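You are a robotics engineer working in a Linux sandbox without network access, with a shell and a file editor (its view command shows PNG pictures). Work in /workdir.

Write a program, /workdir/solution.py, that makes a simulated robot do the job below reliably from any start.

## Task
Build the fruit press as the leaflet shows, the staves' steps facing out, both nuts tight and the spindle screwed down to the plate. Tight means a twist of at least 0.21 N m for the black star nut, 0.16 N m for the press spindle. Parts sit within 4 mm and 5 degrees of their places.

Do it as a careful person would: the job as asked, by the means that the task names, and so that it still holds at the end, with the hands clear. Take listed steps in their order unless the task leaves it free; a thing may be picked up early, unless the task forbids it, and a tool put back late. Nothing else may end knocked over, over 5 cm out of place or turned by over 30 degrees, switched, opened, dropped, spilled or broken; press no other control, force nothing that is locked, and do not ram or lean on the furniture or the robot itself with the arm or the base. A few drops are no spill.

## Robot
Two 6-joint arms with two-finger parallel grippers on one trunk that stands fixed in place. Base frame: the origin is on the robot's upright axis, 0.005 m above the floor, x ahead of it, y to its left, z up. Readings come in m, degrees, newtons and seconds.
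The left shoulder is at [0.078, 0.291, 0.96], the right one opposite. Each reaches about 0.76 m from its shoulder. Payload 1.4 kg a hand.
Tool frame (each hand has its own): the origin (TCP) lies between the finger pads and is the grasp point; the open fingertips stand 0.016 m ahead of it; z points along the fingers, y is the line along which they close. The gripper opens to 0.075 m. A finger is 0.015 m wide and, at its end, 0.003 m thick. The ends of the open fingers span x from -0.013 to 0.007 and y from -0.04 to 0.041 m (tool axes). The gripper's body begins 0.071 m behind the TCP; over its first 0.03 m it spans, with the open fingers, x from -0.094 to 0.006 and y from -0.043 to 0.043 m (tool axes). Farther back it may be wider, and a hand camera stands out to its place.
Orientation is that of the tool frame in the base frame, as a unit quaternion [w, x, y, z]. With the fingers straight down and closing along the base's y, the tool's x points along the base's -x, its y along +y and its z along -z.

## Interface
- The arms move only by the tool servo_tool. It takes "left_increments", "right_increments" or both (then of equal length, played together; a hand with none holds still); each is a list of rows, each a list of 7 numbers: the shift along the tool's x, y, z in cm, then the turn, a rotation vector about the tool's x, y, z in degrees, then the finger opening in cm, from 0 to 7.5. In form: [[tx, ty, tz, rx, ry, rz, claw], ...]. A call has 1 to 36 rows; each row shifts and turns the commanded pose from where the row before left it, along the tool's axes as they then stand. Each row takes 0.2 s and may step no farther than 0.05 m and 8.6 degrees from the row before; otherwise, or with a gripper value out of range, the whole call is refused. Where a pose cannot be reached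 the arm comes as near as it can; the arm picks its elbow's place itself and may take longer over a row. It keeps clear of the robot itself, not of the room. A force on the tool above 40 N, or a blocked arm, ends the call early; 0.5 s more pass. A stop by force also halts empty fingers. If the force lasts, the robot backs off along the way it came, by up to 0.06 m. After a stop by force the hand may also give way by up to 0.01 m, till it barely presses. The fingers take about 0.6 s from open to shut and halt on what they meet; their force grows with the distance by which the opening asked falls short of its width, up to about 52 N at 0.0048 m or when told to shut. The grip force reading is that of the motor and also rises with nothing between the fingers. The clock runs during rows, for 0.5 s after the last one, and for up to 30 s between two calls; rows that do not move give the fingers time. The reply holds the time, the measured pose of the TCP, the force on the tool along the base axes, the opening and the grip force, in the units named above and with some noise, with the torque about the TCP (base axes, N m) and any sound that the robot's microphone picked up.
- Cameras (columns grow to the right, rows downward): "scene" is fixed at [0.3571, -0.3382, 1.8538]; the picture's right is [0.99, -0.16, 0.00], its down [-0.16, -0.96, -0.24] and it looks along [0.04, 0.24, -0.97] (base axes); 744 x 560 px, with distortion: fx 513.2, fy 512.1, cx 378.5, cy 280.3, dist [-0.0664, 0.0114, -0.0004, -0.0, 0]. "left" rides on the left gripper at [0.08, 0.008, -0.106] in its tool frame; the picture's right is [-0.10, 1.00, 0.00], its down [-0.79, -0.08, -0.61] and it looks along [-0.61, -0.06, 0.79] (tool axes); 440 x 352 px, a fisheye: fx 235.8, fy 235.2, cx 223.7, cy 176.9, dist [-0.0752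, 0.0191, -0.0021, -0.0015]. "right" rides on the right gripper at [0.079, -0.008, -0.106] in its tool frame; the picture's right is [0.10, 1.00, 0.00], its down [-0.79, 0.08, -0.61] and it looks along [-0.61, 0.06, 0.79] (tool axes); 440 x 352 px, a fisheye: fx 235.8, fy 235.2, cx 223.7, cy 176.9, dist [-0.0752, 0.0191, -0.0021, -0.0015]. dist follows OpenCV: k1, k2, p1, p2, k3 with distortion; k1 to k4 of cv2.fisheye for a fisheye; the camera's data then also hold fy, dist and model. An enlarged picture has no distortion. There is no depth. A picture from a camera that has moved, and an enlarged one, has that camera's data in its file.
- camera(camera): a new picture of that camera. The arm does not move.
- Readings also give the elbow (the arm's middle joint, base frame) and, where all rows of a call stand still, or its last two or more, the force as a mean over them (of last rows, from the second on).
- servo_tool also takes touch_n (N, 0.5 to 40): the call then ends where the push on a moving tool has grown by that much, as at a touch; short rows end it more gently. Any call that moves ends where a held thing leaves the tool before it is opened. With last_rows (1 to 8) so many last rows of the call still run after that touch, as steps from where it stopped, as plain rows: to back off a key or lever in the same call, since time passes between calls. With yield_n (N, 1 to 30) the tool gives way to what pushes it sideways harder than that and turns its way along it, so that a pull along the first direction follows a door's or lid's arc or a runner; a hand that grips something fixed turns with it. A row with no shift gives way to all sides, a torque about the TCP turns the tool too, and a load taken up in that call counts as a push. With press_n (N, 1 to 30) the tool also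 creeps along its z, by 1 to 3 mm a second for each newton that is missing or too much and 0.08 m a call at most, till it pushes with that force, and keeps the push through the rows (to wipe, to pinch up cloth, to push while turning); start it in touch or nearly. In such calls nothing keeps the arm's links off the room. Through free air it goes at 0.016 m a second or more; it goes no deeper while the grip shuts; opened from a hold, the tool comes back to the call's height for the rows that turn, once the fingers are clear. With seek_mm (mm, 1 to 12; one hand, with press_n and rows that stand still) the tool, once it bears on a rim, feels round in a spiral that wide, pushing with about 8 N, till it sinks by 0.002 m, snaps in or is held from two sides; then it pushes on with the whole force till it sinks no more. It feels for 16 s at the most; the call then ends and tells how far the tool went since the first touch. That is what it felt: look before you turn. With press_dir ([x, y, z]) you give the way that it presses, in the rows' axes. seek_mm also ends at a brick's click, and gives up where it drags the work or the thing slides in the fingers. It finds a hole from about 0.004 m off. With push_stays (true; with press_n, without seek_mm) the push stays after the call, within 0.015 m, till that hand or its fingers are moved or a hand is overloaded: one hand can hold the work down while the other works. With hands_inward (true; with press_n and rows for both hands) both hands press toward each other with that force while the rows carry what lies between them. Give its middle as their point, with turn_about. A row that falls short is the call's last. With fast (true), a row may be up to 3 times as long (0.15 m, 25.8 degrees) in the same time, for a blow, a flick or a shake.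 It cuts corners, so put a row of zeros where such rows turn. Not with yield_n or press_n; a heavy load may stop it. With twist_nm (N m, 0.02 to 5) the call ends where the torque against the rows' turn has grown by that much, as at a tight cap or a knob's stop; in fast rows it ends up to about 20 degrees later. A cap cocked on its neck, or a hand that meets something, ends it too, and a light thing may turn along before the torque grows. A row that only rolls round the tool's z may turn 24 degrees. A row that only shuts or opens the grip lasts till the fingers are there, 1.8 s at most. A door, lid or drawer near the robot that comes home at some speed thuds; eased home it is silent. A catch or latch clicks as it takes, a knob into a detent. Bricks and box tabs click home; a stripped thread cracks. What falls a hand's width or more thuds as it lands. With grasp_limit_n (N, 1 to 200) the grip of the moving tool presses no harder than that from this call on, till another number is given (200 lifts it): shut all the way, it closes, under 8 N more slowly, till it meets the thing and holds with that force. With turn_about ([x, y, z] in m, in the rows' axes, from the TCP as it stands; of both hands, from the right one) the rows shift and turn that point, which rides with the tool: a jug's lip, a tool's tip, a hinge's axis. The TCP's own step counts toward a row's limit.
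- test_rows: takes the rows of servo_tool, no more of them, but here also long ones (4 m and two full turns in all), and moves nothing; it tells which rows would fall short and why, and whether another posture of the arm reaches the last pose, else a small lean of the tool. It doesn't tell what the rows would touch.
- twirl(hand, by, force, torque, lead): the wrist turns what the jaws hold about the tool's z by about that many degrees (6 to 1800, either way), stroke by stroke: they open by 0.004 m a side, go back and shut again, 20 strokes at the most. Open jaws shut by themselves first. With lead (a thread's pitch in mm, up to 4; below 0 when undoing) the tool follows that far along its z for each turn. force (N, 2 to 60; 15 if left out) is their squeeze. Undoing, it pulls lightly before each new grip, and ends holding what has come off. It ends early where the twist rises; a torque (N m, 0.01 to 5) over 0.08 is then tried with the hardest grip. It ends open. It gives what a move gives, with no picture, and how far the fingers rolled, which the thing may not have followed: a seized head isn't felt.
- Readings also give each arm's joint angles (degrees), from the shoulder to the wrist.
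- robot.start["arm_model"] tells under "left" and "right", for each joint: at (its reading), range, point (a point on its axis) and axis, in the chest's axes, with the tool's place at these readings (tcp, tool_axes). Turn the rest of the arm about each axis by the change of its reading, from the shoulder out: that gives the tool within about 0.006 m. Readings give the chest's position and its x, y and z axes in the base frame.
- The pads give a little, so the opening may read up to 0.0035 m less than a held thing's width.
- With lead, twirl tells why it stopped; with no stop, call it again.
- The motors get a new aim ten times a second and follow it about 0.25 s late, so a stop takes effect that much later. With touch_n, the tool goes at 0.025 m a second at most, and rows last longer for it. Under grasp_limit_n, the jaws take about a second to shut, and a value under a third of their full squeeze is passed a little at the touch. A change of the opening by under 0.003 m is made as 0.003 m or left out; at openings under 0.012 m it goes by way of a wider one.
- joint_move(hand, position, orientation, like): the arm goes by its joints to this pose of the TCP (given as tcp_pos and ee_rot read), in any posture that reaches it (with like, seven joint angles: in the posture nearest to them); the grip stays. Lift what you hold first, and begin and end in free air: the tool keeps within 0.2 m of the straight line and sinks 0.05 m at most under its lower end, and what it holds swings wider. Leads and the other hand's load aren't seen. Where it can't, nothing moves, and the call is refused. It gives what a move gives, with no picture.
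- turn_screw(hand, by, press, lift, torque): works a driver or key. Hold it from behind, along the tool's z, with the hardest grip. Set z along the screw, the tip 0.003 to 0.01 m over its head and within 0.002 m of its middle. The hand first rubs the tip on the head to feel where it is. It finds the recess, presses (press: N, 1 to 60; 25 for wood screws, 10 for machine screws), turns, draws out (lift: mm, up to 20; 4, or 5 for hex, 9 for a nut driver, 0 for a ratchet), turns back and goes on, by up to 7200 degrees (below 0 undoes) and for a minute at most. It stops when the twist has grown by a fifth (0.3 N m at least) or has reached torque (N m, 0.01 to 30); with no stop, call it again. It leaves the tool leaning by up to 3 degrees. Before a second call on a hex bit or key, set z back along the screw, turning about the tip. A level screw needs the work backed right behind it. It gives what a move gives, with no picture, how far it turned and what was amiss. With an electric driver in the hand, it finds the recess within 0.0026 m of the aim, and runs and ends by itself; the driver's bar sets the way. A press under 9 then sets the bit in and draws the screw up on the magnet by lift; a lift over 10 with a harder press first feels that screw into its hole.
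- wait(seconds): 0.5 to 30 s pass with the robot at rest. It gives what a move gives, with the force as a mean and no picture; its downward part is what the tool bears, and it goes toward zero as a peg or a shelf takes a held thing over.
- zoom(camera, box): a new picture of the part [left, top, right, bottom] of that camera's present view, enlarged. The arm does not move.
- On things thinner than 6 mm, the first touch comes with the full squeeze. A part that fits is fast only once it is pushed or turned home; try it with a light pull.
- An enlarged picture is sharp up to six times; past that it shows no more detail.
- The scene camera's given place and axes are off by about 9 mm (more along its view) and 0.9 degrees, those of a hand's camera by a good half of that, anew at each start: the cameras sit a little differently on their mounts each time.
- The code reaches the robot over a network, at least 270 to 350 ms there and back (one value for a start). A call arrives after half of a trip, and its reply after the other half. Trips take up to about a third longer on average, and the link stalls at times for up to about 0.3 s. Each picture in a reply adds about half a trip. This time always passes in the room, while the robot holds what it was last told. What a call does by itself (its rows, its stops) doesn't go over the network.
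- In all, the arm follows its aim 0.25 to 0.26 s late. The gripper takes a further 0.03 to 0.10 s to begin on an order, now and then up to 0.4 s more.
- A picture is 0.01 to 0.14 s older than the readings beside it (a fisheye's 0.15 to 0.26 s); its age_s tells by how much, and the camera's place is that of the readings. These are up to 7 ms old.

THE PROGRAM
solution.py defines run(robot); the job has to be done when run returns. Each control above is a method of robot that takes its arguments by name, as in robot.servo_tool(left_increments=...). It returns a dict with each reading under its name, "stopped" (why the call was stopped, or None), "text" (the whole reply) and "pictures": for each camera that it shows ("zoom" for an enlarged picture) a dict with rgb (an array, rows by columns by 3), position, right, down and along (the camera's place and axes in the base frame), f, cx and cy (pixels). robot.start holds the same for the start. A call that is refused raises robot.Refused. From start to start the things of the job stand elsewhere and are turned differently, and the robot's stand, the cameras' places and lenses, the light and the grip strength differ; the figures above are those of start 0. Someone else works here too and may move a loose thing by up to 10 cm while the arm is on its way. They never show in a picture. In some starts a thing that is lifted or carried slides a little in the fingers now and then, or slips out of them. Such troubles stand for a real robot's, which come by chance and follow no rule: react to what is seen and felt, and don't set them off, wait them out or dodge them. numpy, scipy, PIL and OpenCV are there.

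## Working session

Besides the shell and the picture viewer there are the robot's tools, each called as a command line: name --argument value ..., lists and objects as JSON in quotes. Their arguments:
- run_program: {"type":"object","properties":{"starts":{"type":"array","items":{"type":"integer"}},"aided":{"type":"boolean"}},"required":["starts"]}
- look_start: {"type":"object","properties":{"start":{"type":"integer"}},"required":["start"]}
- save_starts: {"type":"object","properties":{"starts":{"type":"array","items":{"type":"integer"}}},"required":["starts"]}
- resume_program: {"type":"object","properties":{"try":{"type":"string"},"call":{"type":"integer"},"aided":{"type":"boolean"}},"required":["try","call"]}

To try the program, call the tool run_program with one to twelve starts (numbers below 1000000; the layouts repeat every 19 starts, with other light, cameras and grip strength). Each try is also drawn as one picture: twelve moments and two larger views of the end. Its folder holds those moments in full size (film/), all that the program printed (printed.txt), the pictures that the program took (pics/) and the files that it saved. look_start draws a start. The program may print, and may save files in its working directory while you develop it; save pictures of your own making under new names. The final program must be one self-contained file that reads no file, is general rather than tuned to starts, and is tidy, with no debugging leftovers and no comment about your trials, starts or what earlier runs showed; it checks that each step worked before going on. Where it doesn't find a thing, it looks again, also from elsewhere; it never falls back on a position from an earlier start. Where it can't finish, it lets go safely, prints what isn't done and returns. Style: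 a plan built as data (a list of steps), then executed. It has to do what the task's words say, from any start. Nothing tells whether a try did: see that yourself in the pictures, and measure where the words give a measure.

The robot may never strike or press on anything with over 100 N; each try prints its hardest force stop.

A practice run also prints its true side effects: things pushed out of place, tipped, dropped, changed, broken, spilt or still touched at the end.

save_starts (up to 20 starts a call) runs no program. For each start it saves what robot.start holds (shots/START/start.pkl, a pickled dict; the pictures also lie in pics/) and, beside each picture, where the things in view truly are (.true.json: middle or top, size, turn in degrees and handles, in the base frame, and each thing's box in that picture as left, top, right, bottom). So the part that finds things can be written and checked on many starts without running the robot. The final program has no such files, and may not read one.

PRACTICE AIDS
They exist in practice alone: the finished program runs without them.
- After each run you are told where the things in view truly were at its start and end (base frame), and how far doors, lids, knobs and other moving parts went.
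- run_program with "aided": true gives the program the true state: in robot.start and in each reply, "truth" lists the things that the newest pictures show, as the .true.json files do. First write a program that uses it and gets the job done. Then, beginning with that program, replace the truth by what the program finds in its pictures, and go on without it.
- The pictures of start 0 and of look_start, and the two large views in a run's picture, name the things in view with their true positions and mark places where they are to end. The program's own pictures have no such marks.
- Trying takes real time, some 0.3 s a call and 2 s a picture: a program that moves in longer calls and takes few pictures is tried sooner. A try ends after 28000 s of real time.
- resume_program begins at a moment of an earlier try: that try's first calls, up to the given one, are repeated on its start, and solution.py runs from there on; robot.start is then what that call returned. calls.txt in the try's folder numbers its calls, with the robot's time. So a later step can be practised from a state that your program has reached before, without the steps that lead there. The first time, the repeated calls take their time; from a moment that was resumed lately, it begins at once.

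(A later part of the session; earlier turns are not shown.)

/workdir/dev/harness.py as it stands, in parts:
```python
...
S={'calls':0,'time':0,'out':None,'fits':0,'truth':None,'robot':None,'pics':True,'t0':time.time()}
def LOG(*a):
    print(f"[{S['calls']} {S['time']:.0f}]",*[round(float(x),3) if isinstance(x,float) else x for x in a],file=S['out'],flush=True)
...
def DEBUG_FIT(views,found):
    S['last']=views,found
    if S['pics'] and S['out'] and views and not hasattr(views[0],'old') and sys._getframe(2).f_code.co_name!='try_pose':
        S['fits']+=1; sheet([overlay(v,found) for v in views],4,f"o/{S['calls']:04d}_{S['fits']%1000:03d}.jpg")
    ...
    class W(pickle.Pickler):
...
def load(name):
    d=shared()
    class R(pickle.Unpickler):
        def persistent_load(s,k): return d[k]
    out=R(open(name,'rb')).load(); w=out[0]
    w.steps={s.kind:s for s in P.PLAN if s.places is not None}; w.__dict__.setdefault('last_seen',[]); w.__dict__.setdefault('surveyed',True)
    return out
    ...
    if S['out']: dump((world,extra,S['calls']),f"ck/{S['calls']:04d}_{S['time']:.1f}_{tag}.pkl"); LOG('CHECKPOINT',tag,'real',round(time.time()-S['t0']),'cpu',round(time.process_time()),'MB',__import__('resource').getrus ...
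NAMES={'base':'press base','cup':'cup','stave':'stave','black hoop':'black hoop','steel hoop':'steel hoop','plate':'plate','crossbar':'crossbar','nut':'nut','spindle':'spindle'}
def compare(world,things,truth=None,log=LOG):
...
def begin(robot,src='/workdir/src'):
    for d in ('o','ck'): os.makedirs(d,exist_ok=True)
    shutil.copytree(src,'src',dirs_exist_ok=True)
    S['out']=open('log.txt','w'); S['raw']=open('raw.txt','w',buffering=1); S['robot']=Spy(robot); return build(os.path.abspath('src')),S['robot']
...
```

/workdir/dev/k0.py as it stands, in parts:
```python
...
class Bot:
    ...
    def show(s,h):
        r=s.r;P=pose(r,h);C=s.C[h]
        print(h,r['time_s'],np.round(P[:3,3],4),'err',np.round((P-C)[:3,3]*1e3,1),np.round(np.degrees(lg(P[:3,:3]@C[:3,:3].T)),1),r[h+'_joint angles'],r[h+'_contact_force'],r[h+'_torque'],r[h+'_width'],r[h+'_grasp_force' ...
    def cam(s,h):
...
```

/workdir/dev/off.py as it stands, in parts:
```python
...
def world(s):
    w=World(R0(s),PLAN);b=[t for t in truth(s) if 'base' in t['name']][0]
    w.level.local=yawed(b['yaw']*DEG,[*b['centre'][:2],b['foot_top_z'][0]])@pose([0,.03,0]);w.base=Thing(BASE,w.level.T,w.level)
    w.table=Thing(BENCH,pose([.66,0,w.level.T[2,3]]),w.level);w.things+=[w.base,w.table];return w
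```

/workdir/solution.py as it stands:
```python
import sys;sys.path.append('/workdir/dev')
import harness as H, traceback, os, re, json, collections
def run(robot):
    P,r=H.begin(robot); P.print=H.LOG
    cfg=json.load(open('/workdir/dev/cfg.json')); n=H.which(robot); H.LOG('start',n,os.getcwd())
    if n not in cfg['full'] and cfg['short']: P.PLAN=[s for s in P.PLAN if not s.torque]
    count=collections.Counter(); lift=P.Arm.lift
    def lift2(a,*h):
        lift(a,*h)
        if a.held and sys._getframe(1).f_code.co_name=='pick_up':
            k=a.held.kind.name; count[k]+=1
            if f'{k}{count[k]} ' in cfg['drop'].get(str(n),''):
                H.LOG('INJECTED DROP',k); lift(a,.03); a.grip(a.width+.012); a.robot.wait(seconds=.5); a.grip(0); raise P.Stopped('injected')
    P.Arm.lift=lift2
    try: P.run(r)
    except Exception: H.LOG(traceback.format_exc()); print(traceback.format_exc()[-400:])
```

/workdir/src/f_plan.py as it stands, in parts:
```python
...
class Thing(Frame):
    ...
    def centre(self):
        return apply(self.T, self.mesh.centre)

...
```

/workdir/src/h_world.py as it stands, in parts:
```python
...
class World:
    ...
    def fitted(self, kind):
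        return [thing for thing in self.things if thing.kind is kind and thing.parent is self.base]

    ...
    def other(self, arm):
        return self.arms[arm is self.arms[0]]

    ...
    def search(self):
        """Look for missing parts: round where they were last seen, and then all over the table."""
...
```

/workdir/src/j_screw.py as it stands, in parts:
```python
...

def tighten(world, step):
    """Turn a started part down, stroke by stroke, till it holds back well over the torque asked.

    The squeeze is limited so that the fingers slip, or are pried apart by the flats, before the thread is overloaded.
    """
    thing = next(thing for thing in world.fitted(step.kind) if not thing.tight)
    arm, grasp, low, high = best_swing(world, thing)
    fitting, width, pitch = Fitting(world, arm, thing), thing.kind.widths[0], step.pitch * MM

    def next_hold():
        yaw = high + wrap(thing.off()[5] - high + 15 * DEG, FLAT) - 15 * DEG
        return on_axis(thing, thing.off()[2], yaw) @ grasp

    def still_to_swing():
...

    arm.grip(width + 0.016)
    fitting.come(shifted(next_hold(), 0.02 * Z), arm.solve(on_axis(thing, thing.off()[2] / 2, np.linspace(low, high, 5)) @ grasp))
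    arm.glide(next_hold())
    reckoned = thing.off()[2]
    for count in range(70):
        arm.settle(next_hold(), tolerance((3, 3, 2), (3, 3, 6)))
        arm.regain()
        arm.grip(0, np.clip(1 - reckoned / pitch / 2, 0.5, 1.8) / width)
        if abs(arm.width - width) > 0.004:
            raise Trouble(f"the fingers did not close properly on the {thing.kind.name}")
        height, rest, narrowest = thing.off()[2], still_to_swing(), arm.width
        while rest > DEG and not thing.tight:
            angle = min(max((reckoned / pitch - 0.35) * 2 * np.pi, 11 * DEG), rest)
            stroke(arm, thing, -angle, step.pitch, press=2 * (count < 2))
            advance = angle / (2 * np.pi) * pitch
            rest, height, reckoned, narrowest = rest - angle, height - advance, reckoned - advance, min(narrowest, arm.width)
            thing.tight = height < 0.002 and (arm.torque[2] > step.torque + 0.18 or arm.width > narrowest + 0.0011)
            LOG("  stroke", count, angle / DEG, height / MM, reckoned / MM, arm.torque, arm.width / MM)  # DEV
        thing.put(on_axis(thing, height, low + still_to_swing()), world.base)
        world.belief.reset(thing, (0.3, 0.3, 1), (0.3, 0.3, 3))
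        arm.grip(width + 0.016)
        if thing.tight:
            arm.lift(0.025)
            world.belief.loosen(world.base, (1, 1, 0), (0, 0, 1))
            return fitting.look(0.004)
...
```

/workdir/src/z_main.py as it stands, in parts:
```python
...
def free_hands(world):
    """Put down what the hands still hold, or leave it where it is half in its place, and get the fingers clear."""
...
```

```bash
cd /workdir && cat src/f_plan.py
```

```text
# ---------------------------------------------------------------- planning

class Thing(Frame):
    """Something in the room."""

    def __init__(self, kind, T, parent):
        super().__init__(T, None, kind.mesh)
        self.kind, self.place, self.tight = kind, None, False
        self.put(T, parent)

    def off(self):
        """How far a part is from its place on the press, in the axes of that place."""
        return twist(inv(self.place.T) @ self.T)

    def sits_well(self, mm=4.0, degrees=5.0, thread=0.0):
        off = self.off()
        off[2] -= np.clip(off[2], 0, thread * MM)
        return norm(off[:3]) < mm * MM and norm(off[3:] * (1, 1, self.kind.turns < 8)) < degrees * DEG

    def skin(self):
        return apply(self.T, self.kind.skin)

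    def centre(self):
        return apply(self.T, self.mesh.centre)

    def distance(self, points, within):
        """The distance of points from the thing, where that is less than `within`."""
        near = cdist([self.centre()], points)[0] < self.mesh.radius + within
        distance = within.copy()
        if near.any():
            distance[near] = self.kind.distance(apply(inv(self.T), points[near]))
        return distance


def room(points, obstacles, radius=0.0, enough=0.03):
    """The least gap between the obstacles and each set of balls."""
    radius = np.broadcast_to(radius, points.shape[:-1]).ravel()
    distance = within = radius + enough
    for obstacle in obstacles:
        distance = np.minimum(distance, obstacle.distance(points.reshape(-1, 3), within))
    return (distance - radius).reshape(points.shape[:-1]).min(-1)


def clearance(arm, q, obstacles, opening=None):
    """The least gap round an arm in each posture: with what it holds, or empty at another opening."""
    chain = arm.chain(q)
    gap = room(arm.balls(chain, max(arm.width, arm.opening) if opening is None else opening), obstacles, BALL_RADIUS)
    if opening is None and arm.held:
        gap = np.minimum(gap, room(apply(chain[6] @ arm.held.local, arm.held.kind.skin), obstacles))
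    return gap


def displaced(arm, q, shift):
    """A posture with the tool shifted, and otherwise much the same."""
    for _ in range(6):
        chain = arm.chain(q)
        J = jacobian(chain, chain[6, :3, 3]) * np.repeat([1, 0.1], 3)[:, None]
        q = np.clip(q + np.linalg.solve(J.T @ J + 4e-4 * np.eye(6), shift @ J[:3] / 6), *(JOINT_RANGE + [[3 * DEG], [-3 * DEG]]))
    return q


def route(arm, goal, obstacles):
    """Waypoints in joint space that keep clear of the obstacles, or None."""
    ends = np.array([arm.q, goal])
    tight = np.minimum(clearance(arm, ends, obstacles), 0.022) - 0.002
    if tight[1] < -0.006:
        return None
    span = np.array([0.5, 0.5, 0.4, 0.24, 0.17, 0.1])
    nodes = [*ends, *[displaced(arm, q, h * Z) for q in (*ends, ends.mean(0)) for h in (0.04, 0.09, 0.16, 0.26)]]
    rng = np.random.default_rng(0)
    for extra, slope, wide in ((0, 0.2, 0.02), (0, 0.03, 0.02), (40, 0.03, 0.016), (40, 0, 0.008)):
        nodes += [nodes[k % 14] + rng.normal(0, 18 * DEG, 6) for k in range(extra)]
        nodes += [displaced(arm, arm.q, np.r_[aside, h]) for aside in rng.uniform(-0.15, 0.15, (extra // 2, 2)) for h in (0, 0.16)]
        points = np.array([q for k, q in enumerate(nodes) if k < 2 or (in_range(q) and clearance(arm, q, obstacles) > 0.008)])
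        cost = cdist(points * span, points * span) + 0.05
        known = set()
        while True:
            length, before = dijkstra(cost, indices=1, return_predecessors=True)
            if length[0] > 100:
                break
            way = [0]
            while way[-1] != 1:
                way.append(before[way[-1]])
            legs = [leg for leg in zip(way, way[1:]) if leg not in known]
            if not legs:
                return points[way[1:]]
            a, b = legs[0]
            q = np.linspace(points[a], points[b], int(cost[a, b] / 0.012))
            needed = np.minimum((tight + slope * cdist(q * span, ends * span)).min(1), wide)
            if (clearance(arm, q, obstacles) < needed).any():
                cost[a, b] = cost[b, a] = 1000
            known.add((a, b))
    return None


def viewpoints(arm, target, obstacles, distances, rolls=(0,)):
    """Free postures from which the hand's camera sees a point beside its fingers, and where the camera then is."""
    heading, slant, distance, roll = grid(np.arange(0, 360, 15) * DEG, np.arange(10, 75, 12) * DEG, distances, rolls).T
    sight = tool_axes(heading, slant, roll * DEG)
    place = target - sight[:, :, 2] * distance[:, None]
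    q = arm.solve(poses(place, sight @ rot(14 * DEG * Y)) @ pose(-arm.eye.frame.local[:3, 3]))
    easy = np.flatnonzero(awkwardness(q) < 0.8)
    free = easy[clearance(arm, q[easy], obstacles, WIDE_OPEN) > 0.025]
    return q[free], place[free]


KEY_BALLS = (BALL_LINK == 6) & ((BALL_PLACE[:, 2] > 0.014) | (BALL_PLACE[:, 0] > 0.08) | (BALL_PLACE[:, 2] < -0.17))
LIFT, LEAST_GAP = [pose(0.04 * Z)], 0.0012
Carry = namedtuple("Carry", "thing arm grasp to goal")


def rough_costs(world, kind, places):
    """For each place of a part, the cost of each grasp with each arm, heeding only the joints and the table."""
    if len(places) > 60:
        return np.vstack([rough_costs(world, kind, some) for some in np.array_split(places, 2)])
    tools = places[:, None] @ kind.grasps
    costs = np.full((len(places), 2, len(kind.grasps)), np.inf)
    down = tools[..., 2, 2] < 0.2
    for k, arm in enumerate(world.arms):
        costs[:, k][down] = awkwardness(arm.solve(tools[down]))
    some = np.isfinite(costs).any(1)
    low = np.zeros(some.shape, bool)
    low[some] = room(apply(tools[some], BALL_PLACE[KEY_BALLS]), [world.table], BALL_RADIUS[KEY_BALLS]) < 0
    return np.where(low[:, None], np.inf, costs + kind.costs)


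def true_costs(world, kind, place, rough, gap, moves, obstacles):
    """The costs at one place, with the fingers `gap` off the part and room for the given moves from there."""
    costs = np.full(rough.shape, np.inf)
    others = [thing for thing in obstacles if thing is not world.table]
    for k, arm in enumerate(world.arms):
        some = np.flatnonzero(np.isfinite(rough[k]))
        q = arm.solve(np.array([UPRIGHT, *moves])[:, None] @ place @ kind.grasps[some])
        cost = awkwardness(q).max(0) + kind.costs[some]
        some, q, cost = some[cost < np.inf], q[:, cost < np.inf], cost[cost < np.inf]
        balls = arm.balls(arm.chain(q), np.minimum(kind.widths[some] + 2 * gap, WIDE_OPEN))
        spare = room(balls, others, BALL_RADIUS, 0.01).min(0)
        rising = balls[0] + np.array([0, 0.015, 0.035])[:, None, None, None] * Z * bool(moves)
        clear = room(rising, [world.table, Thing(kind, place, None)], BALL_RADIUS, 0.001).min(0) > 0
        costs[k, some] = np.where(clear & (spare > 0), cost + 2 * (1 - spare / 0.01) ** 2, np.inf)
    return costs


def free_places(world, kind, obstacles, rests):
    """Poses in which a part can be put down for a while: on the table or, if it is broad, on top of the rack."""
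    spots = apply(world.table.T, grid(np.arange(-0.32, 0.1, 0.015), np.arange(-0.56, 0.57, 0.015), [0.0]))
    reach = cdist(spots[:, :2], [arm.root.T[:2, 3] for arm in world.arms]).min(1)
    others = [thing for thing in obstacles if thing is not world.table]
    spare = room(spots[:, None] + 0.01 * Z, others, enough=0.13)
    spare = np.minimum(spare, apply(inv(world.table.T), spots)[:, 0] + 0.36)
    chosen = []
    for k in np.argsort(np.abs(reach - 0.42) / 4 - spare):
        if 0.25 < reach[k] < 0.68 and spare[k] > 0.035 and all(norm(spots[k] - spot) > 0.04 for spot in chosen):
            chosen.append(spots[k])
    turns = np.array([T for rest in rests for T in kind.yaws(rest, (22.5 if kind.turns == 2 else 45) * DEG)])
    places = np.array([shifted(turns, spot) for spot in chosen[:50]]).reshape(-1, 4, 4)
    skins = apply(places, kind.skin)
    on_top = (np.abs(apply(inv(world.table.T), skins)[..., :2]) < (0.35, 0.62)).all((1, 2))
    places = places[on_top & (room(skins, others) > 0.012)]
    for rack in world.loose(RACK) if kind in (BLACK_HOOP, STEEL_HOOP, PLATE) else ():
        high = np.vstack([rack.T @ shifted(turns[turns[:, 2, 2] > 0.9999], (x, 0, 0.025)) for x in (-0.055, -0.03, 0, 0.03, 0.055)])
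        places = np.vstack([places, high[room(apply(high, kind.skin), [thing for thing in others if thing is not rack]) > 0.012]])
    return places


def unsteadiness(kind, places):
    """A cost for putting a part down other than in its usual resting pose."""
    alike = np.abs(places[:, None, 2, 2] - np.array(kind.rests)[:, 2, 2]) < 1e-3
    return 8.0 - 3 * alike[:, 0] - 5 * alike.any(1)


def place_aside(world, arm, wish=None, shun=None):
    """Where to put the held part down: as wished if the hand can, else where it is handy and far from the points `shun`."""
    kind, obstacles = arm.held.kind, world.obstacles(arm)

    def postures(places):
        return arm.solve(np.array([places, shifted(places, 0.04 * Z)]) @ inv(arm.held.local))

    def possible(place):
        q = postures(place)
        return awkwardness(q).max() < np.inf and clearance(arm, q, obstacles, min(arm.width + 0.016, WIDE_OPEN)).min() > -0.0015

    if wish is not None and possible(wish):
        return wish
    hanging = pose(turn=tool_axes(0, 20 * DEG)) @ arm.held.local
    hanging[2, 3] -= min(apply(hanging, kind.skin)[:, 2].min(), -0.02)
    places = free_places(world, kind, obstacles, [*kind.rests[:3], hanging])
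    costs = 3 * unsteadiness(kind, places) + np.minimum(rough_costs(world, kind, places), 6).min(2).mean(1)
    if shun is not None:
        costs += 40 * np.maximum(0.3 - cdist(places[:, :3, 3], shun).min(1), 0)
    places = (places[:, None] @ yawed(np.arange(kind.turns) * 2 * np.pi / kind.turns)).reshape(-1, 4, 4)
    costs = np.repeat(costs, kind.turns) + awkwardness(postures(places)).max(0)
    for place in filter(possible, places[np.argsort(costs)[:1500]]):
        return place
    raise Trouble(f"there is no room to put the {kind.name} down")


def pick_costs(world, thing, shift=0.0, without=()):
    """The cost of picking a part up with each arm and grasp, were it shifted or were some other things gone."""
    T, others = shifted(thing.T, shift), [other for other in world.at_rest() if other not in (thing, *without)]
    return true_costs(world, thing.kind, T, rough_costs(world, thing.kind, T[None])[0], 0.005, LIFT, others)


def cheapest(starts, spots, goals):
    """The best way from a start to a goal by up to two spots: its cost, the rows that it uses and its first hold."""
    to_go = [goals.min(0)]
    for _ in range(2 if len(spots) else 0):
        to_go.append((spots + (spots + to_go[-1]).min(1, keepdims=True)).min(0) + 3)
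    totals = starts + np.array(to_go)[:, None]
    hops, start, first_hold = np.unravel_index(totals.argmin(), totals.shape)
    rows, hold = [start], first_hold
    for onward in to_go[:hops][::-1]:
        spot = (spots[:, hold] + (spots + onward).min(1)).argmin()
        hold = (spots[spot] + onward).argmin()
        rows.append(len(starts) + spot)
    return totals.min(), rows + [len(starts) + len(spots) + goals[:, hold].argmin()], first_hold


def plan_carry(world, parts, goals, moves, bias=0.0):
    """The first carry on the best way to bring one of some like parts to one of the goals, or None.

    `moves` lead from a goal to where the hand must also be able to go; `bias` is added to the goals' costs.
    """
    kind, best = parts[0].kind, (np.inf, None)
    rest = [thing for thing in world.things if [thing] != parts]
    for by_table in (False, True):
        places = np.array([*[part.T for part in parts], *(free_places(world, kind, rest, kind.rests[:3]) if by_table else []), *goals])
        a, b = len(parts), len(places) - len(goals)
        costs, checked = rough_costs(world, kind, places) + 0.3, set()
        flat, unsteady = costs.reshape(len(places), -1), unsteadiness(kind, places[a:b])[:, None]
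        for _ in range(120):
            total, rows, hold = cheapest(flat[:a], flat[a:b] + unsteady / 2, flat[b:] + bias)
            if total == np.inf:
                break
            if checked.issuperset(rows):
                arm, grasp = divmod(hold, len(kind.grasps))
                carry = Carry(parts[rows[0]], world.arms[arm], grasp, places[rows[1]], rows[1] - b if len(rows) == 2 else None)
                LOG("  plan", kind.name, round(total, 2), rows, carry.arm.hand, grasp, "lean", round(LEANS[grasp % len(LEANS)] / DEG), len(checked))  # DEV
                best = min(best, (total, carry), key=first)
                break
            for row in set(rows) - checked:
                obstacles = [thing for thing in world.things if thing is not parts[row]] if row < a else rest
                gap, ways = (0.005, LIFT) if row < a else (0.012, LIFT) if row < b else (LEAST_GAP, moves)
                costs[row] = true_costs(world, kind, places[row], costs[row], gap, ways, obstacles)
                checked.add(row)
        if best[0] < 4.5:
            break
    return best[1]


def filling_costs(world, kind, places, moves):
    """The cost of filling all places, beginning with each: a part that is in can block the way to the next."""
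    options = []
    for place, rough in zip(places, rough_costs(world, kind, places)):
        costs = true_costs(world, kind, place, rough, LEAST_GAP, moves, [t for t in world.things if t not in world.loose(kind)])
        option = []
        for arm, cost in zip(world.arms, costs):
            some = np.isfinite(cost) & (kind.costs < MAKESHIFT)
            balls = arm.balls(arm.chain(arm.solve(place @ kind.grasps[some])), kind.widths[some] + 2 * LEAST_GAP)
            spare = [room(balls, [Thing(kind, other, None)] * (other != place).any().item(), BALL_RADIUS, 0.01) for other in places]
            option.append(np.array([cost[some], *spare]))
        options.append(np.hstack(option))
    count = len(places)
    to_go = np.zeros(2 ** count)
    for filled in range(2 ** count - 2, -1, -1):
        present = np.array([filled >> k & 1 for k in range(count)], bool)
        ways = []
        for k in np.flatnonzero(~present):
            spare = options[k][1:][present].min(0, initial=0.01)
            cost = np.where(spare > 0, options[k][0] + 2 * (1 - spare / 0.01) ** 2, np.inf)
            ways.append(cost.min(initial=50) + to_go[filled | 1 << k])
        to_go[filled] = min(ways)
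    return np.array(ways)


def plan_base_shift(world, pockets):
    """A pull on the base that brings staves or pockets well within reach, and the parts in its way; None if none helps."""
    base, home, everything = world.base, world.base.T, world.things

    def cost(shift):
        swept = [Thing(BASE, shifted(home, part * shift), None) for part in (0.5, 1.1) if shift.any()]
        crowd = [thing for thing in everything if thing.parent is world.level
                 and thing not in (base, world.table) and room(thing.skin(), swept) < min(room(thing.skin(), [base]), 0.005) - 0.001]
        if any(not len(thing.kind.grasps) for thing in crowd) or apply(inv(world.table.T), base.skin() + shift)[:, 0].min() < -0.39:
            return np.inf, shift, crowd
        base.put(shifted(home, 0.85 * shift), world.level)
        world.things = [thing for thing in everything if thing not in crowd]
        total = 4 * len(crowd) + 100 * norm(shift) + filling_costs(world, STAVE, base.T @ pockets, LIFT).min()
        total += sum(min(pick_costs(world, stave, without=world.loose(STAVE)).min(), 50) for stave in world.loose(STAVE))
        world.things = everything
        base.put(home, world.level)
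        LOG("  base shift", shift / MM, total, len(crowd))  # DEV
        return total, shift, crowd

    now = cost(0 * Z)[0]
    if now < 50:
        return None
    ways = -axis_turn(2, bearing(home[:3, 0]) + np.arange(-60, 61, 20) * DEG)[:, :, 1]
    total, *pull = min((cost(length * way) for length in (0.042, 0.07, 0.1) for way in ways), key=first)
    return pull if total < now - 20 else None


Drag = namedtuple("Drag", "cost arm hook start slack shift")


def slides(world, thing):
    """The free, straight slides over the table that bring a part nearer to hand, each with a cost for where it ends."""
    def cost(shift):
        return min(pick_costs(world, thing, shift).min(), 8) + 30 * max(world.reach(thing.centre() + shift) - 0.55, 0)

    skin, others = thing.skin(), [other for other in world.at_rest() if other not in (thing, world.table)]
    least, now, options = min(room(skin, others) - 0.001, 0.005), cost(0.0), []
    for way in axis_turn(2, np.arange(0, 360, 10) * DEG)[:, :, 0]:
        shifts = np.arange(0.01, 0.165, 0.01)[:, None] * way
        count = np.cumprod(room(skin + shifts[:, None], others) > least).sum()
        options += sorted(((cost(shift), shift) for shift in shifts[1:count][::-2]), key=first)[:1]
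    return sorted((option for option in options if option[0] < now - 0.5), key=first)


def plan_drag(world, thing, options, arms, rake=None):
    """How best to make one of a part's slides with the shut fingers, or with the plate held in the pose `rake`; or None."""
    others = [other for other in world.at_rest() if other not in (thing, world.table) and (rake is None or other.kind is not PLATE)]
    blade = PAD[PAD[:, 2] > 0.0155] if rake is None else apply(rake, np.vstack([PLATE.mesh.points[48:144], PLATE.skin]))
    radii, best = np.r_[BALL_RADIUS, np.zeros(len(blade))], None
    for (cost, shift), arm in itertools.product(options, arms):
        if best and best.cost < cost + 1:
            break
        way = unit(shift)
        line = np.r_[thing.centre()[:2], world.table.T[2, 3] + 0.003] + np.arange(-0.13, 0.13, 0.001)[:, None] * way
        solid = room(line[:, None] + 0.005 * Z, [thing]) < 0
        entry = line[np.flatnonzero(solid[1:] & ~solid[:-1]).max(initial=0)]
        heading, lean, roll, slack, aside = grid(range(-30, 31, 10), range(24, 85, 6), range(-100, 101, 25), (8, 12, 17, 26, 40), (0, -32, 32)).T
        R = tool_axes(bearing(entry - arm.root.T[:3, 3]) + heading * DEG, lean * DEG, roll * DEG)
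        hook = blade[(R[:, 2] @ blade.T).argmin(1)]
        start = poses(entry + MM * (np.outer(aside, np.cross(way, Z)) - np.outer(slack, way)), R) @ poses(-hook, np.eye(3))
        pull = shift + MM * np.outer(slack, way)
        q = arm.solve(np.array([shifted(start, by) for by in (0, 0.02 * Z, 0.04 * Z, pull / 3, 2 * pull / 3, pull, pull + 0.04 * Z)]))
        total = cost + awkwardness(q).max(0) + slack / 20 + 2 * (aside != 0)
        order = np.argsort(total)[:(total < (best.cost if best else np.inf)).sum()]
        for some in np.array_split(order, len(order) // 100 + 1):
            chain = arm.chain(q[:, some])
            balls = np.concatenate([arm.balls(chain, 0.0 if rake is None else PLATE.widths[0]), apply(chain[6], blade)], -2)
            free = ((room(balls, others, radii, 0.005).min(0) > 0.003) & (room(balls[:3], [thing], radii, 0.005).min(0) > 0.003)
                    & (room(balls[0], [world.table], radii + 0.008 * (radii > 0.01), 0.005) > -0.001))
            steps = np.arange(0, 0.03, 0.001)
            touches = ((k, room(each + steps[:, None, None] * way, [thing], radii) < 0) for k, each in zip(some[free], balls[0, free]))
            k, touch = next((option for option in touches if option[1].any()), (None, None))
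            if k is not None:
                best = Drag(total[k], arm, hook[k], start[k], steps[touch.argmax()] * way, shift)
                LOG("  drag", arm.hand, rake is not None, total[k], cost, shift / MM, heading[k], lean[k], roll[k], slack[k], aside[k], q[0, k] / DEG)  # DEV
                break
    return best
```

```bash
cd /workdir && ls runs | tail -22 && for s in 14 0; do echo == $s; grep -n "stroke\|CHECKPOINT" runs/031_start$s/log.txt | grep -B7 "CHECKPOINT step\(15\|17\|19\)" | cut -c1-140; done; cat src/e_arm.py | sed -n 95,273p
```

```text
027_start0
028_start0
029_start0
030_start0
031_start0
031_start1
031_start14
031_start15
031_start3
031_start8
032_start1
032_start10
032_start11
032_start12
032_start13
032_start17
032_start18
032_start2
032_start4
032_start5
032_start6
032_start8
== 14
1938:[2285 3824]   stroke 22 89.532 0.647 0.481 [ 0.02 -0.02  0.05] 27.2
1942:[2291 3838]   stroke 23 12.602 0.603 0.438 [-0.04 -0.1  -0.02] 27.0
1943:[2292 3840]   stroke 23 11.0 0.565 0.399 [ 0.05 -0.02  0.15] 27.0
1944:[2293 3843]   stroke 23 11.0 0.527 0.361 [-0.03 -0.02  0.16] 27.0
1945:[2294 3845]   stroke 23 11.0 0.488 0.323 [0.06 0.07 0.22] 27.2
1946:[2295 3848]   stroke 23 11.0 0.45 0.285 [-0.06  0.17  0.24] 28.0
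1947:[2296 3850]   stroke 23 11.0 0.412 0.247 [-0.04  0.25  0.16] 29.0
1952:[2308 3854] CHECKPOINT step15 real 5400 cpu 245 MB 935
--
2116:[2535 4369]   stroke 23 11.0 0.027 0.099 [-0.03 -0.11  0.01] 27.0
2117:[2536 4372]   stroke 23 11.0 -0.011 0.06 [-0.08 -0.04  0.08] 27.0
2118:[2537 4374]   stroke 23 11.0 -0.05 0.022 [-0.14 -0.04 -0.05] 27.0
2119:[2538 4377]   stroke 23 11.0 -0.088 -0.016 [-0.06  0.    0.11] 27.0
2120:[2539 4379]   stroke 23 11.0 -0.126 -0.054 [0.04 0.02 0.29] 27.0
2121:[2540 4382]   stroke 23 11.0 -0.164 -0.092 [-0.08  0.12  0.31] 27.4
2122:[2541 4384]   stroke 23 11.0 -0.202 -0.13 [0.   0.16 0.41] 28.5
2127:[2553 4388] CHECKPOINT step17 real 6702 cpu 255 MB 935
--
2295:[2752 4818]   stroke 15 11.0 0.362 0.321 [-0.05  0.07  0.3 ] 40.6
2296:[2753 4820]   stroke 15 1.397 0.347 0.306 [ 0.03 -0.01  0.28] 40.6
2306:[2763 4839]   stroke 16 11.0 0.395 0.289 [-0.06  0.08  0.19] 40.6
2307:[2764 4841]   stroke 16 11.0 0.273 0.167 [-0.01  0.    0.27] 40.8
2308:[2765 4844]   stroke 16 11.0 0.151 0.045 [ 0.   -0.04  0.25] 40.6
2309:[2766 4846]   stroke 16 11.0 0.028 -0.077 [ 0.02 -0.04  0.19] 40.8
2310:[2767 4849]   stroke 16 11.0 -0.094 -0.199 [-0.02  0.09  0.36] 40.6
2315:[2779 4853] CHECKPOINT step19 real 7802 cpu 266 MB 935
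== 0
1091:[1325 2132]   stroke 23 11.0 0.02 -0.01 [0.04 0.03 0.06] 26.8
1092:[1326 2134]   stroke 23 11.0 -0.018 -0.049 [ 0.15 -0.2   0.14] 27.2
1093:[1327 2137]   stroke 23 11.0 -0.056 -0.087 [ 0.2  -0.24  0.25] 27.2
1094:[1328 2139]   stroke 23 1.603 -0.062 -0.092 [0.16 0.03 0.2 ] 27.2
1098:[1334 2153]   stroke 24 11.0 -0.1 -0.131 [ 0.13 -0.15  0.32] 26.8
1099:[1335 2155]   stroke 24 11.0 -0.138 -0.169 [ 0.04 -0.12  0.39] 27.2
1100:[1336 2157]   stroke 24 11.0 -0.176 -0.207 [-0.07 -0.12  0.37] 28.4
1105:[1348 2161] CHECKPOINT step15 real 3301 cpu 153 MB 743
--
1258:[1564 2634]   stroke 22 11.0 0.361 0.323 [0.02 0.03 0.04] 27.2
1259:[1565 2636]   stroke 22 11.0 0.323 0.285 [-0.06  0.17  0.01] 27.2
1267:[1573 2653]   stroke 23 11.0 0.285 0.247 [-0.03 -0.01  0.  ] 27.2
1268:[1574 2656]   stroke 23 11.0 0.247 0.208 [-0.08 -0.03  0.04] 27.2
1269:[1575 2658]   stroke 23 11.0 0.209 0.17 [0.14 0.08 0.21] 27.2
1270:[1576 2661]   stroke 23 11.0 0.17 0.132 [-0.07 -0.06  0.29] 26.8
1271:[1577 2663]   stroke 23 11.0 0.132 0.094 [0.14 0.18 0.41] 27.2
1276:[1589 2667] CHECKPOINT step17 real 4406 cpu 162 MB 743
--
1420:[1772 3042]   stroke 14 6.657 1.213 1.204 [-0.03  0.01  0.05] 40.8
1424:[1778 3056]   stroke 15 11.0 1.091 1.082 [-0.01 -0.13  0.06] 40.8
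1425:[1779 3058]   stroke 15 11.0 0.969 0.959 [-0.05 -0.1   0.01] 40.8
1426:[1780 3061]   stroke 15 11.0 0.847 0.837 [-0.05 -0.1  -0.02] 40.8
1427:[1781 3063]   stroke 15 11.0 0.724 0.715 [ 0.04 -0.04  0.12] 40.8
1428:[1782 3066]   stroke 15 11.0 0.602 0.593 [0.07 0.03 0.21] 40.8
1429:[1783 3068]   stroke 15 11.0 0.48 0.47 [ 0.17 -0.01  0.44] 40.8
1439:[1799 3084] CHECKPOINT step19 real 5333 cpu 178 MB 743
    def note(self, reading):
        q = read_joints(reading, self.hand)
        keep = np.exp(-norm(q - self.q) / (40 * DEG) - 0.02)
        self.q, self.width, self.torque = q, reading[self.hand + "_width"], np.array(reading[self.hand + "_torque"])
        for link, axis, place, angle in zip(self.links, JOINT_AXES, JOINT_PLACES, q + self.give()):
            link.parent.local = poses(place, axis_turn(axis, angle))
        for finger, side in zip(self.fingers, (-1, 1)):
            finger.local = pose(side * self.width / 2 * Y)
        play, fresh = keep * twist(self.tool.local), np.sqrt(1 - keep ** 2)
        self.tool.local = pose(play[:3], play[3:])
        self.belief.loosen(self.tool, 0.7 * fresh, 0.15 * fresh, keep=keep)

    def offsets(self):
        return self.give() + [rotvec(link.local[:3, :3])[axis] for link, axis in zip(self.links, JOINT_AXES)]

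    def solve(self, T):
        """The joint readings at which the tool truly has these poses."""
        return inverse(inv(self.root.T) @ T @ (inv(self.flange.local) @ pose(TCP))) - self.offsets()

    def toward(self, T):
        """As solve, but exact for poses near the present one."""
        return self.q + self.solve(T) - self.solve(self.tool.T)

    def chain(self, q):
        chain = self.root.T @ links(q + self.offsets())
        chain[6] = chain[5] @ self.flange.local
        return chain

    def balls(self, chain, opening):
        T = np.moveaxis(chain[BALL_LINK], 0, -3)
        places = BALL_PLACE + np.multiply.outer(opening, BALL_SIDE[:, None] * Y / 2)
        return np.einsum("...ij,...j->...i", T[..., :3, :3], places) + T[..., :3, 3]

    def strain(self, force, point, q):
        """How far the motors' aims must lead for the tool to exert a force at one of its points."""
        chain = self.chain(q)
        return force @ jacobian(chain, apply(chain[6], point))[:3] / STIFFNESS

    def burden(self, q):
        if self.held is None:
            return np.zeros(6)
        return self.strain(9.81 * self.held.kind.mass * Z, apply(self.held.local, self.held.mesh.centre), q)

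    def send(self, aims, **options):
        path = [self.aim]
        for aim in np.clip(aims, *JOINT_RANGE):
            step = twist(inv(forward(path[-1])) @ forward(aim))
            path += list(np.linspace(path[-1], aim, int(max(norm(step[:3]) / 0.046, norm(step[3:]) / (8 * DEG))) + 2)[1:])
        for k in range(0, len(path) - 1, 36):
            way = forward(np.array(path[k:k + 37]))
            rows = [[*(twist(step) / np.repeat([0.01, DEG], 3)).tolist(), self.opening * 100] for step in inv(way[:-1]) @ way[1:]]
            reading = self.robot.servo_tool(**{self.hand + "_increments": rows}, **options)
            self.aim = path[k + len(rows)]
            self.note(reading)
            short = np.abs(self.aim - self.q).max() > 12 * DEG
            if reading["stopped"] or short or "out of reach" in reading["text"]:
                self.regain()
                if reading["stopped"] or short or k + 37 < len(path):
                    raise Stopped(reading["stopped"] or f"the {self.hand} arm fell short of its way")

    def regain(self):
        """Set the motors' aim to where the arm stands: it drifts over many rows, and is unknown after a stop."""
        self.aim = self.q + self.burden(self.q)
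        T = READING_ROOT[self.hand] @ forward(self.aim)
        with contextlib.suppress(self.robot.Refused):
            self.note(self.robot.joint_move(
                hand=self.hand, position=T[:3, 3].tolist(), orientation=np.roll(Rotation.from_matrix(T[:3, :3]).as_quat(), 1).tolist(),
                like=np.insert((self.aim * MIRROR[self.hand] + READING_ZERO) / DEG, 2, 0).tolist()))

    def follow(self, path, learn=True, extra=0.0, **options):
        """Go along joint angles, one set a row, leading each joint by its friction; then ease off."""
        path = np.vstack([self.q, path])
        speed = np.diff(path, axis=0)
        way = np.clip(speed / (0.04 * DEG), -1, 1)
        burden = np.linspace(self.burden(path[0]), self.burden(path[-1]), len(speed))
        aims = path[1:] + way * np.where(way > 0, *self.lag) + burden + extra
        self.send([*(aims + TRAIL * speed), aims[-1], aims[-1], path[-1] + burden[-1]], **options)
        if learn:
            steady = (np.abs(way[-3:].mean(0)) > 0.99) & (np.abs(speed[-3:].sum(0)) > 0.3 * DEG)
            short = np.clip((path[-1] - self.q) * way[-1] * steady, -DEG, DEG)
            self.lag[(way[-1] < 0).astype(int), range(6)] += 0.45 * short
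            self.lag = np.clip(self.lag, 0.3 * FRICTION, 2 * FRICTION)

    def travel(self, waypoints):
        path = [self.q]
        for goal in waypoints:
            start = path[-1]
            way = forward(np.linspace(start, goal, 5))
            steps = np.array([twist(inv(A) @ B) for A, B in zip(way, way[1:])])
            count = int(max(norm(steps[:, :3], axis=1).sum() / 0.03, norm(steps[:, 3:], axis=1).sum() / (5.2 * DEG))) + 3
            t = np.linspace(0, 1, count)[1:, None]
            path += list(start + (goal - start) * t * t * (3 - 2 * t))
        self.follow(path[1:])
        self.regain()

    def glide(self, T, step=0.006, learn=True, circle=0.0):
        """Move the tool along a straight line, or in level circles round that line."""
        start = self.tool.T
        move = twist(inv(start) @ T)
        t = np.linspace(0, 1, int(max(norm(move[:3]) / step, norm(move[3:]) / (2 * DEG), 28 * (circle > 0))) + 2)[1:]
        way = np.array([start @ pose(k * move[:3], k * move[3:]) for k in (np.minimum(3 * t, 1) if circle else t)])
        aside = axis_turn(2, 5 * np.pi * t)[:, 0] * circle * np.minimum(1.6 * np.sin(np.pi * t), 1)[:, None]
        self.follow(self.toward(shifted(way, aside)), learn)

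    def lift(self, height=0.04):
        """Go straight up; at the end of the arm's reach, as straight as it can."""
        goal = shifted(self.tool.T, height * Z)
        if in_range(self.toward(goal)):
            return self.glide(goal)
        return self.follow([displaced(self, self.q, part * height * Z) for part in np.linspace(0.15, 1.2, 8)])

    def nudge(self, change):
        """Turn joints by small angles; the smallest are made by a short pulse, which jerks less than a steady pull."""
        start, way, size = self.q, np.sign(change), np.abs(change)
        slot, small = ((way < 0).astype(int), range(6)), size < 0.5 * DEG
        rest = start + change + self.burden(start)
        pull = rest + way * self.lag[slot] * ~small
        pulse = pull + way * (1.45 * self.lag[slot] + self.kick[slot] + size) * small
        self.send([pull] * (0 if small.all() else 3) + [pulse, rest])
        short = np.clip(size - (self.q - start) * way, -0.7 * DEG, 0.7 * DEG)
        LOG("    nudge", change / DEG, (self.q - start) / DEG)  # DEV
        stuck = short > 0.7 * size
        self.kick[slot] = np.clip(self.kick[slot] + (short + 0.08 * DEG * stuck) * small, -0.6 * FRICTION, 0.9 * DEG)
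        self.lag[slot] = np.clip(self.lag[slot] + 0.45 * short * ~small, 0.3 * FRICTION, 2 * FRICTION)

    def swing(self, point):
        """How a point of the tool moves for each metre that the shoulder alone lifts it."""
        way = jacobian(self.chain(self.q), apply(self.tool.T, point))[:3, 1]
        return way / way[2], np.eye(6)[1] / way[2]

    def miss(self, T, point):
        now = self.tool.T
        return np.r_[apply(T, point) - apply(now, point), rotvec(T[:3, :3] @ now[:3, :3].T)]

    def settle(self, T, weight, point=(0, 0, 0), tries=8):
        """Bring the tool to a pose, judged at one of its points, with the joints that move most finely."""
        for left in range(tries, -1, -1):
            miss = weight @ self.miss(T, point)
            LOG("   settle", self.miss(T, point) / np.repeat([MM, DEG], 3), norm(miss))  # DEV
            if norm(miss) < 1 + 0.06 * (tries - left) or not left:
                return norm(miss)
            J = weight @ jacobian(self.chain(self.q), apply(self.tool.T, point))
            used = J * JOINT_SETS[:, None]
            changes = np.linalg.solve(used.transpose(0, 2, 1) @ used + np.eye(6) / (12 * DEG) ** 2, (miss @ used)[..., None])[..., 0]
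            rest = norm(changes @ J.T - miss, axis=1)
            roughness = JOINT_SETS @ (norm(J, axis=0) * JERK) ** 2
            self.nudge(changes[np.argmin(roughness + rest ** 2 + 1e3 * np.maximum(rest - 0.75, 0))])

    def grip(self, opening, squeeze=200):
        self.opening = float(np.clip(opening, 0, WIDE_OPEN))
        self.send([self.aim] * 2, grasp_limit_n=squeeze)

    def relax(self):
        self.send([self.q + self.burden(self.q)])


class Shadow:
    """The room that an arm takes now and in some postures to come, as an obstacle."""

    def __init__(self, arm, margin=0.035, postures=()):
        balls = arm.balls(arm.chain(np.array([arm.q, *postures])), arm.width)
        self.centres, self.radii = balls.reshape(-1, 3), np.tile(BALL_RADIUS, len(balls)) + margin
        if arm.held:
            self.centres = np.vstack([self.centres, arm.held.skin()])
            self.radii = np.r_[self.radii, np.full(len(arm.held.kind.skin), margin)]

    def distance(self, points, within):
        reach = within[:, None] + self.radii.max()
        near = np.all((points > self.centres.min(0) - reach) & (points < self.centres.max(0) + reach), 1)
        distance = within.copy()
        distance[near] = (cdist(points[near], self.centres) - self.radii).min(1)
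        return distance


def tolerance(mm, degrees, axes=np.eye(3)):
    """Weights under which a shift of `mm` along one of the axes (columns), or a turn of `degrees`, counts as one."""
    weight = np.diag(1 / np.r_[np.ones(3) * mm * MM, np.ones(3) * degrees * DEG])
    weight[:3, :3] = weight[:3, :3] @ inv(axes)
    return weight
```

```bash
cd /workdir && python -c "
import json
d=json.load(open('shots/0/pics/000_scene.true.json'))
print(d.keys())
for t in d['things']:
    if 'nut' in t['name'] or 'spindle' in t['name']: print(t)
"; ls runs/031_start14; ls dev old; cat dev/ed.py; python -c "import pyflakes" ; tail -3 runs/032_start4/log.txt | cut -c1-200; cat tr
```

```text
dict_keys(['time_s', 'things'])
{'name': 'black star nut', 'centre': [0.381, -0.16, 0.743], 'size': [0.03, 0.03, 0.016], 'yaw': -113.0, 'tilt': 0, 'foot_top_z': [0.735, 0.751], 'box': [360, 316, 373, 330]}
{'name': 'black star nut', 'centre': [0.374, -0.089, 0.743], 'size': [0.03, 0.03, 0.016], 'yaw': 11.0, 'tilt': 0, 'foot_top_z': [0.735, 0.751], 'box': [352, 286, 365, 299]}
calls.txt
ck
film
film.png
log.txt
o
pics
printed.txt
raw.txt
solution.py
src
dev:
__pycache__
armcal.py
c_vision_old.py
cal.pkl
cal1.pkl
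cal2.pkl
cfg.json
collect_cal.py
det.py
ed.py
fitarm.py
fitarm2.py
fitbase.py
fitbase2.py
fitbase3.py
fitfinger.py
harness.py
jobcost.py
k0.py
lib.py
man.py
mock.py
off.py
plans.py
plot.py
runner.py
runner_all.py
shapes.py
stat.py
sv
t.py
t2.py
t3.py
t4.py
t5.py
t6.py
t7.py
t8.py
top.py

old:
dev
src
def sub(f,a,b):
    f='/workdir/src/'+f if '/' not in f else f
    s=open(f).read(); assert s.count(a)==1,(f,a,s.count(a)); open(f,'w').write(s.replace(a,b))
def between(f,a,b,new):
    f='/workdir/src/'+f; s=open(f).read(); i=s.index(a); j=s.index(b,i) if b else len(s); open(f,'w').write(s[:i]+new+s[j:])
[1469 2334]   checked spindle True True [-0.15  1.02 16.42  0.21  0.01 -4.99]
[1472 2344]    fit 1 (0.81, 111)
[1478 2344] The press is built.
#!/bin/bash
for d in runs/$1_*; do echo "== ${d#*start} $(grep CHECKPOINT $d/log.txt | tail -1 | cut -d' ' -f5-)"; grep "TROUBLE\|suspect\|searched\|built\|Not done\|REFUSED\|Traceback\|INJECT\|!!" $d/log.txt | grep -v "!!.*left the tool" | sed "s/np.int64//g; s/np.float64//g; s/  */ /g; s/ in its pocket, step outward//; s/; the commanded pose is now the measured one//g; s/\['run:[0-9]*', //; s/'//g" | awk '/searched/{n++; s=$0; next} {if(n) print "   " n "x" s; n=0; print} END{if(n) print "   " n "x" s}' | cut -c1-${2:-170} | head -${3:-14}; doneTraceback (most recent call last):
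  File "<string>", line 1, in <module>
    import pyflakes
ModuleNotFoundError: No module named 'pyflakes'
```

```bash
cd /workdir && cat > dev/build.py <<'EOF'
"""src -> solution.py"""
import glob,ast,re,sys,collections,builtins,symtable
text=''.join(''.join(l for l in open(f) if not l.rstrip().endswith('# DEV')) for f in sorted(glob.glob('/workdir/src/[a-z]_*.py')))
tree=ast.parse(text)
assert not re.search(r'\b(LOG|CHECKPOINT|COMPARE|DEBUG_FIT|TRACE)\b',text)
ns={}; exec(compile(text,'solution.py','exec'),ns)
words=collections.Counter(re.findall(r'[A-Za-z_]\w*',text))
for n in ast.walk(tree):
    if isinstance(n,(ast.FunctionDef,ast.ClassDef)) and words[n.name]<2 and not n.name.startswith('__') and n.name!='run': print('unused def',n.name)
    if isinstance(n,ast.Attribute) and isinstance(n.ctx,ast.Store) and words[n.attr]<2: print('unused attr',n.attr)
    if isinstance(n,ast.FunctionDef):
        loads={m.id for m in ast.walk(n) if isinstance(m,ast.Name) and isinstance(m.ctx,ast.Load)}
        stores={m.id for m in ast.walk(n) if isinstance(m,ast.Name) and isinstance(m.ctx,ast.Store)}|{a.arg for a in n.args.args}
        for s in stores-loads-{'_','self'}: print('unused local',n.name,s)
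for k in ns:
    if words[k]<2 and not k.startswith('__') and k!='run': print('unused global',k)
def walk(t):
    for s in t.get_symbols():
        if s.is_global() and s.is_referenced() and s.get_name() not in ns and not hasattr(builtins,s.get_name()): print('UNDEFINED',t.get_name(),s.get_name())
    for c in t.get_children(): walk(c)
walk(symtable.symtable(text,'s','exec'))
out=sys.argv[1] if sys.argv[1:] else '/workdir/solution.py'
open(out,'w').write(text); print(out,len(text.splitlines()),'lines; longest',max(map(len,text.splitlines())))
EOF
python dev/build.py /tmp/sol.py
cat > dev/runner_tight.py <<'EOF'
import sys;sys.path.append('/workdir/dev')
import harness as H, traceback, os, re, json, inspect, numpy as np
def run(robot):
    P,r=H.begin(robot); P.print=H.LOG
    P.PLAN=[s for s in P.PLAN if s.kind in (P.PLATE,P.BAR,P.NUT,P.SPINDLE)]
    stroke=P.stroke
    def true(thing,arm):
        w=W[0]
        for cam in (w.other(arm).hand,'scene',arm.hand):
            r.camera(camera=cam)
            c=[t for t in H.S['truth'] if H.NAMES[thing.kind.name] in t['name'] and 'holder' not in t['name'] and np.linalg.norm(thing.centre()-t['centre'])<.07]
            if c: return c[0]['yaw'],c[0]['foot_top_z'],[t['yaw'] for t in H.S['truth'] if 'press base' in t['name']]
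    def stroke2(arm,thing,angle,*a,**k):
        stroke(arm,thing,angle,*a,**k)
        if W and -12*P.DEG<angle<0: tq=arm.torque; rep=H.S['reply']; H.LOG('TRUE',thing.kind.name,round(angle/P.DEG),tq,arm.width*1e3,rep[arm.hand+'_grasp_force'],rep[arm.hand+'_contact_force'],true(thing,arm))
    P.stroke=stroke2; W=[]
    src=open('src/j_screw.py').read(); src=src[src.index('def tighten'):]
    src=src.replace('def tighten(world, step)','def harder(world, step, thing, squeeze)').replace('thing = next(thing for thing in world.fitted(step.kind) if not thing.tight)','thing.tight=False').replace('np.clip(1 - reckoned / pitch / 2, 0.5, 1.8) / width','squeeze').replace('min(max((reckoned / pitch - 0.35) * 2 * np.pi, 11 * DEG), rest)','min(11*DEG,rest)').replace('height < 0.002 and (arm.torque[2] > step.torque + 0.18 or arm.width > narrowest + 0.0011)','arm.width > narrowest + 0.0015 or (rest<=DEG and count>0)')
    exec(src,P.__dict__)
    def both(world,step):
        W[:]=[world]; thing=next(t for t in world.fitted(step.kind) if not t.tight)
        P.tighten(world,step); H.LOG('TRUE after',true(thing,world.arms[0]))
        if step.kind is P.SPINDLE:
            for thing in [thing,*world.fitted(P.NUT)]:
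                for sq in (40,200):
                    try: P.harder(world,[s for s in P.PLAN if s.torque and s.kind is thing.kind][0],thing,sq)
                    except P.Trouble as e: H.LOG('TRUE trouble',e); P.free_hands(world)
                    thing.tight=True
                    H.LOG('TRUE after harder',sq,true(thing,world.arms[0]))
    P.PLAN=[s._replace(skill=both) if s.torque else s for s in P.PLAN]
    try: P.run(r)
    except Exception: H.LOG(traceback.format_exc()); print(traceback.format_exc()[-400:])
EOF
cp dev/runner_tight.py solution.py; pgrep -af mem.log | head -2
```

```text
UNDEFINED top z
UNDEFINED top x
UNDEFINED top r
UNDEFINED top top
UNDEFINED top grasp
UNDEFINED top a
UNDEFINED top y
UNDEFINED top slot
UNDEFINED top hand
UNDEFINED top place
UNDEFINED top side
UNDEFINED top solid
UNDEFINED top k
/tmp/sol.py 2584 lines; longest 150
```

run_program --starts '[14,9]' --aided true

```text
start 14: the program ran to its end; ended at 2439 s after 1324 calls; force stops 0; side effects: none; picture: runs/033_start14/film.png
truly, at the start (base frame, m): fruit press base middle [0.618, -0.067, 0.84], turned -89.0 degrees; white juice cup middle [0.451, -0.161, 0.754], turned 172.0 degrees; oak stave middle [0.546, 0.226, 0.784], turned -84.0 degrees; oak stave middle [0.404, 0.364, 0.784], turned -154.0 degrees; oak stave middle [0.431, -0.012, 0.784], turned -171.0 degrees; oak stave middle [0.387, 0.284, 0.784], turned -3.0 degrees; oak stave middle [0.541, 0.394, 0.784], turned 71.0 degrees; oak stave middle [0.49, 0.236, 0.792], turned -89.0 degrees; oak stave middle [0.548, 0.343, 0.784], turned 135.0 degrees; oak stave middle [0.461, 0.03, 0.784], turned -155.0 degrees; wide black hoop middle [0.675, 0.185, 0.745], turned -87.0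 degrees; narrow steel hoop middle [0.673, -0.311, 0.745], turned 108.0 degrees; oak pressing plate middle [0.508, -0.28, 0.785], turned -95.0 degrees; red crossbar middle [0.395, -0.451, 0.748], turned 77.0 degrees; black star nut middle [0.385, 0.072, 0.745], turned 152.0 degrees; black star nut middle [0.411, -0.076, 0.745], turned -110.0 degrees
truly, at the end (base frame, m): fruit press base middle [0.617, -0.066, 0.84], turned -89.0 degrees; white juice cup middle [0.451, -0.161, 0.754], turned 172.0 degrees; oak stave middle [0.546, 0.226, 0.784], turned -84.0 degrees; oak stave middle [0.404, 0.364, 0.784], turned -154.0 degrees; oak stave middle [0.431, -0.012, 0.784], turned -171.0 degrees; oak stave middle [0.387, 0.284, 0.784], turned -3.0 degrees; oak stave middle [0.541, 0.394, 0.784], turned 71.0 degrees; oak stave middle [0.49, 0.236, 0.792], turned -89.0 degrees; oak stave middle [0.548, 0.343, 0.784], turned 135.0 degrees; oak stave middle [0.461, 0.03, 0.784], turned -155.0 degrees; wide black hoop middle [0.675, 0.185, 0.745], turned -87.0 degrees; narrow steel hoop middle [0.673, -0.311, 0.745], turned 108.0 degrees; oak pressing plate middle [0.648, -0.065, 0.863], turned -96.0 degrees; red crossbar middle [0.647, -0.065, 0.928], turned 91.0 degrees; black star nut middle [0.649, -0.168, 0.941], turned 107.0 degrees; black star nut middle [0.646, 0.036, 0.941], turned -151.0 degrees

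start 9: the program ran to its end; ended at 2429 s after 1378 calls; force stops 0; side effects: none; picture: runs/033_start9/film.png
truly, at the start (base frame, m): fruit press base middle [0.578, -0.07, 0.836], turned -93.0 degrees; white juice cup middle [0.399, -0.114, 0.75], turned 165.0 degrees; oak stave middle [0.45, 0.35, 0.78], turned -65.0 degrees; oak stave middle [0.386, 0.173, 0.78], turned -16.0 degrees; oak stave middle [0.417, 0.065, 0.78], turned 6.0 degrees; oak stave middle [0.503, 0.359, 0.78], turned -85.0 degrees; oak stave middle [0.557, 0.172, 0.78], turned 91.0 degrees; oak stave middle [0.544, 0.116, 0.78], turned 96.0 degrees; oak stave middle [0.406, 0.02, 0.78], turned -7.0 degrees; oak stave middle [0.573, 0.329, 0.78], turned -30.0 degrees; wide black hoop middle [0.661, 0.198, 0.741], turned -97.0 degrees; narrow steel hoop middle [0.688, -0.427, 0.741], turned 137.0 degrees; oak pressing plate middle [0.47, -0.281, 0.781], turned -75.0 degrees; red crossbar middle [0.367, -0.303, 0.744], turned -93.0 degrees; black star nut middle [0.37, 0.114, 0.741], turned -50.0 degrees; black star nut middle [0.37, -0.044, 0.741], turned -102.0 degrees
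truly, at the end (base frame, m): fruit press base middle [0.578, -0.07, 0.836], turned -93.0 degrees; white juice cup middle [0.399, -0.114, 0.75], turned 165.0 degrees; oak stave middle [0.45, 0.35, 0.78], turned -65.0 degrees; oak stave middle [0.386, 0.173, 0.78], turned -16.0 degrees; oak stave middle [0.417, 0.065, 0.78], turned 6.0 degrees; oak stave middle [0.503, 0.359, 0.78], turned -85.0 degrees; oak stave middle [0.557, 0.172, 0.78], turned 91.0 degrees; oak stave middle [0.544, 0.116, 0.78], turned 96.0 degrees; oak stave middle [0.406, 0.02, 0.78], turned -7.0 degrees; oak stave middle [0.573, 0.329, 0.78], turned -30.0 degrees; wide black hoop middle [0.661, 0.198, 0.741], turned -97.0 degrees; narrow steel hoop middle [0.688, -0.427, 0.741], turned 137.0 degrees; oak pressing plate middle [0.609, -0.071, 0.859], turned -63.0 degrees; red crossbar middle [0.608, -0.071, 0.924], turned -93.0 degrees; black star nut middle [0.603, -0.173, 0.937], turned -98.0 degrees; black star nut middle [0.614, 0.031, 0.937], turned -123.0 degrees
```

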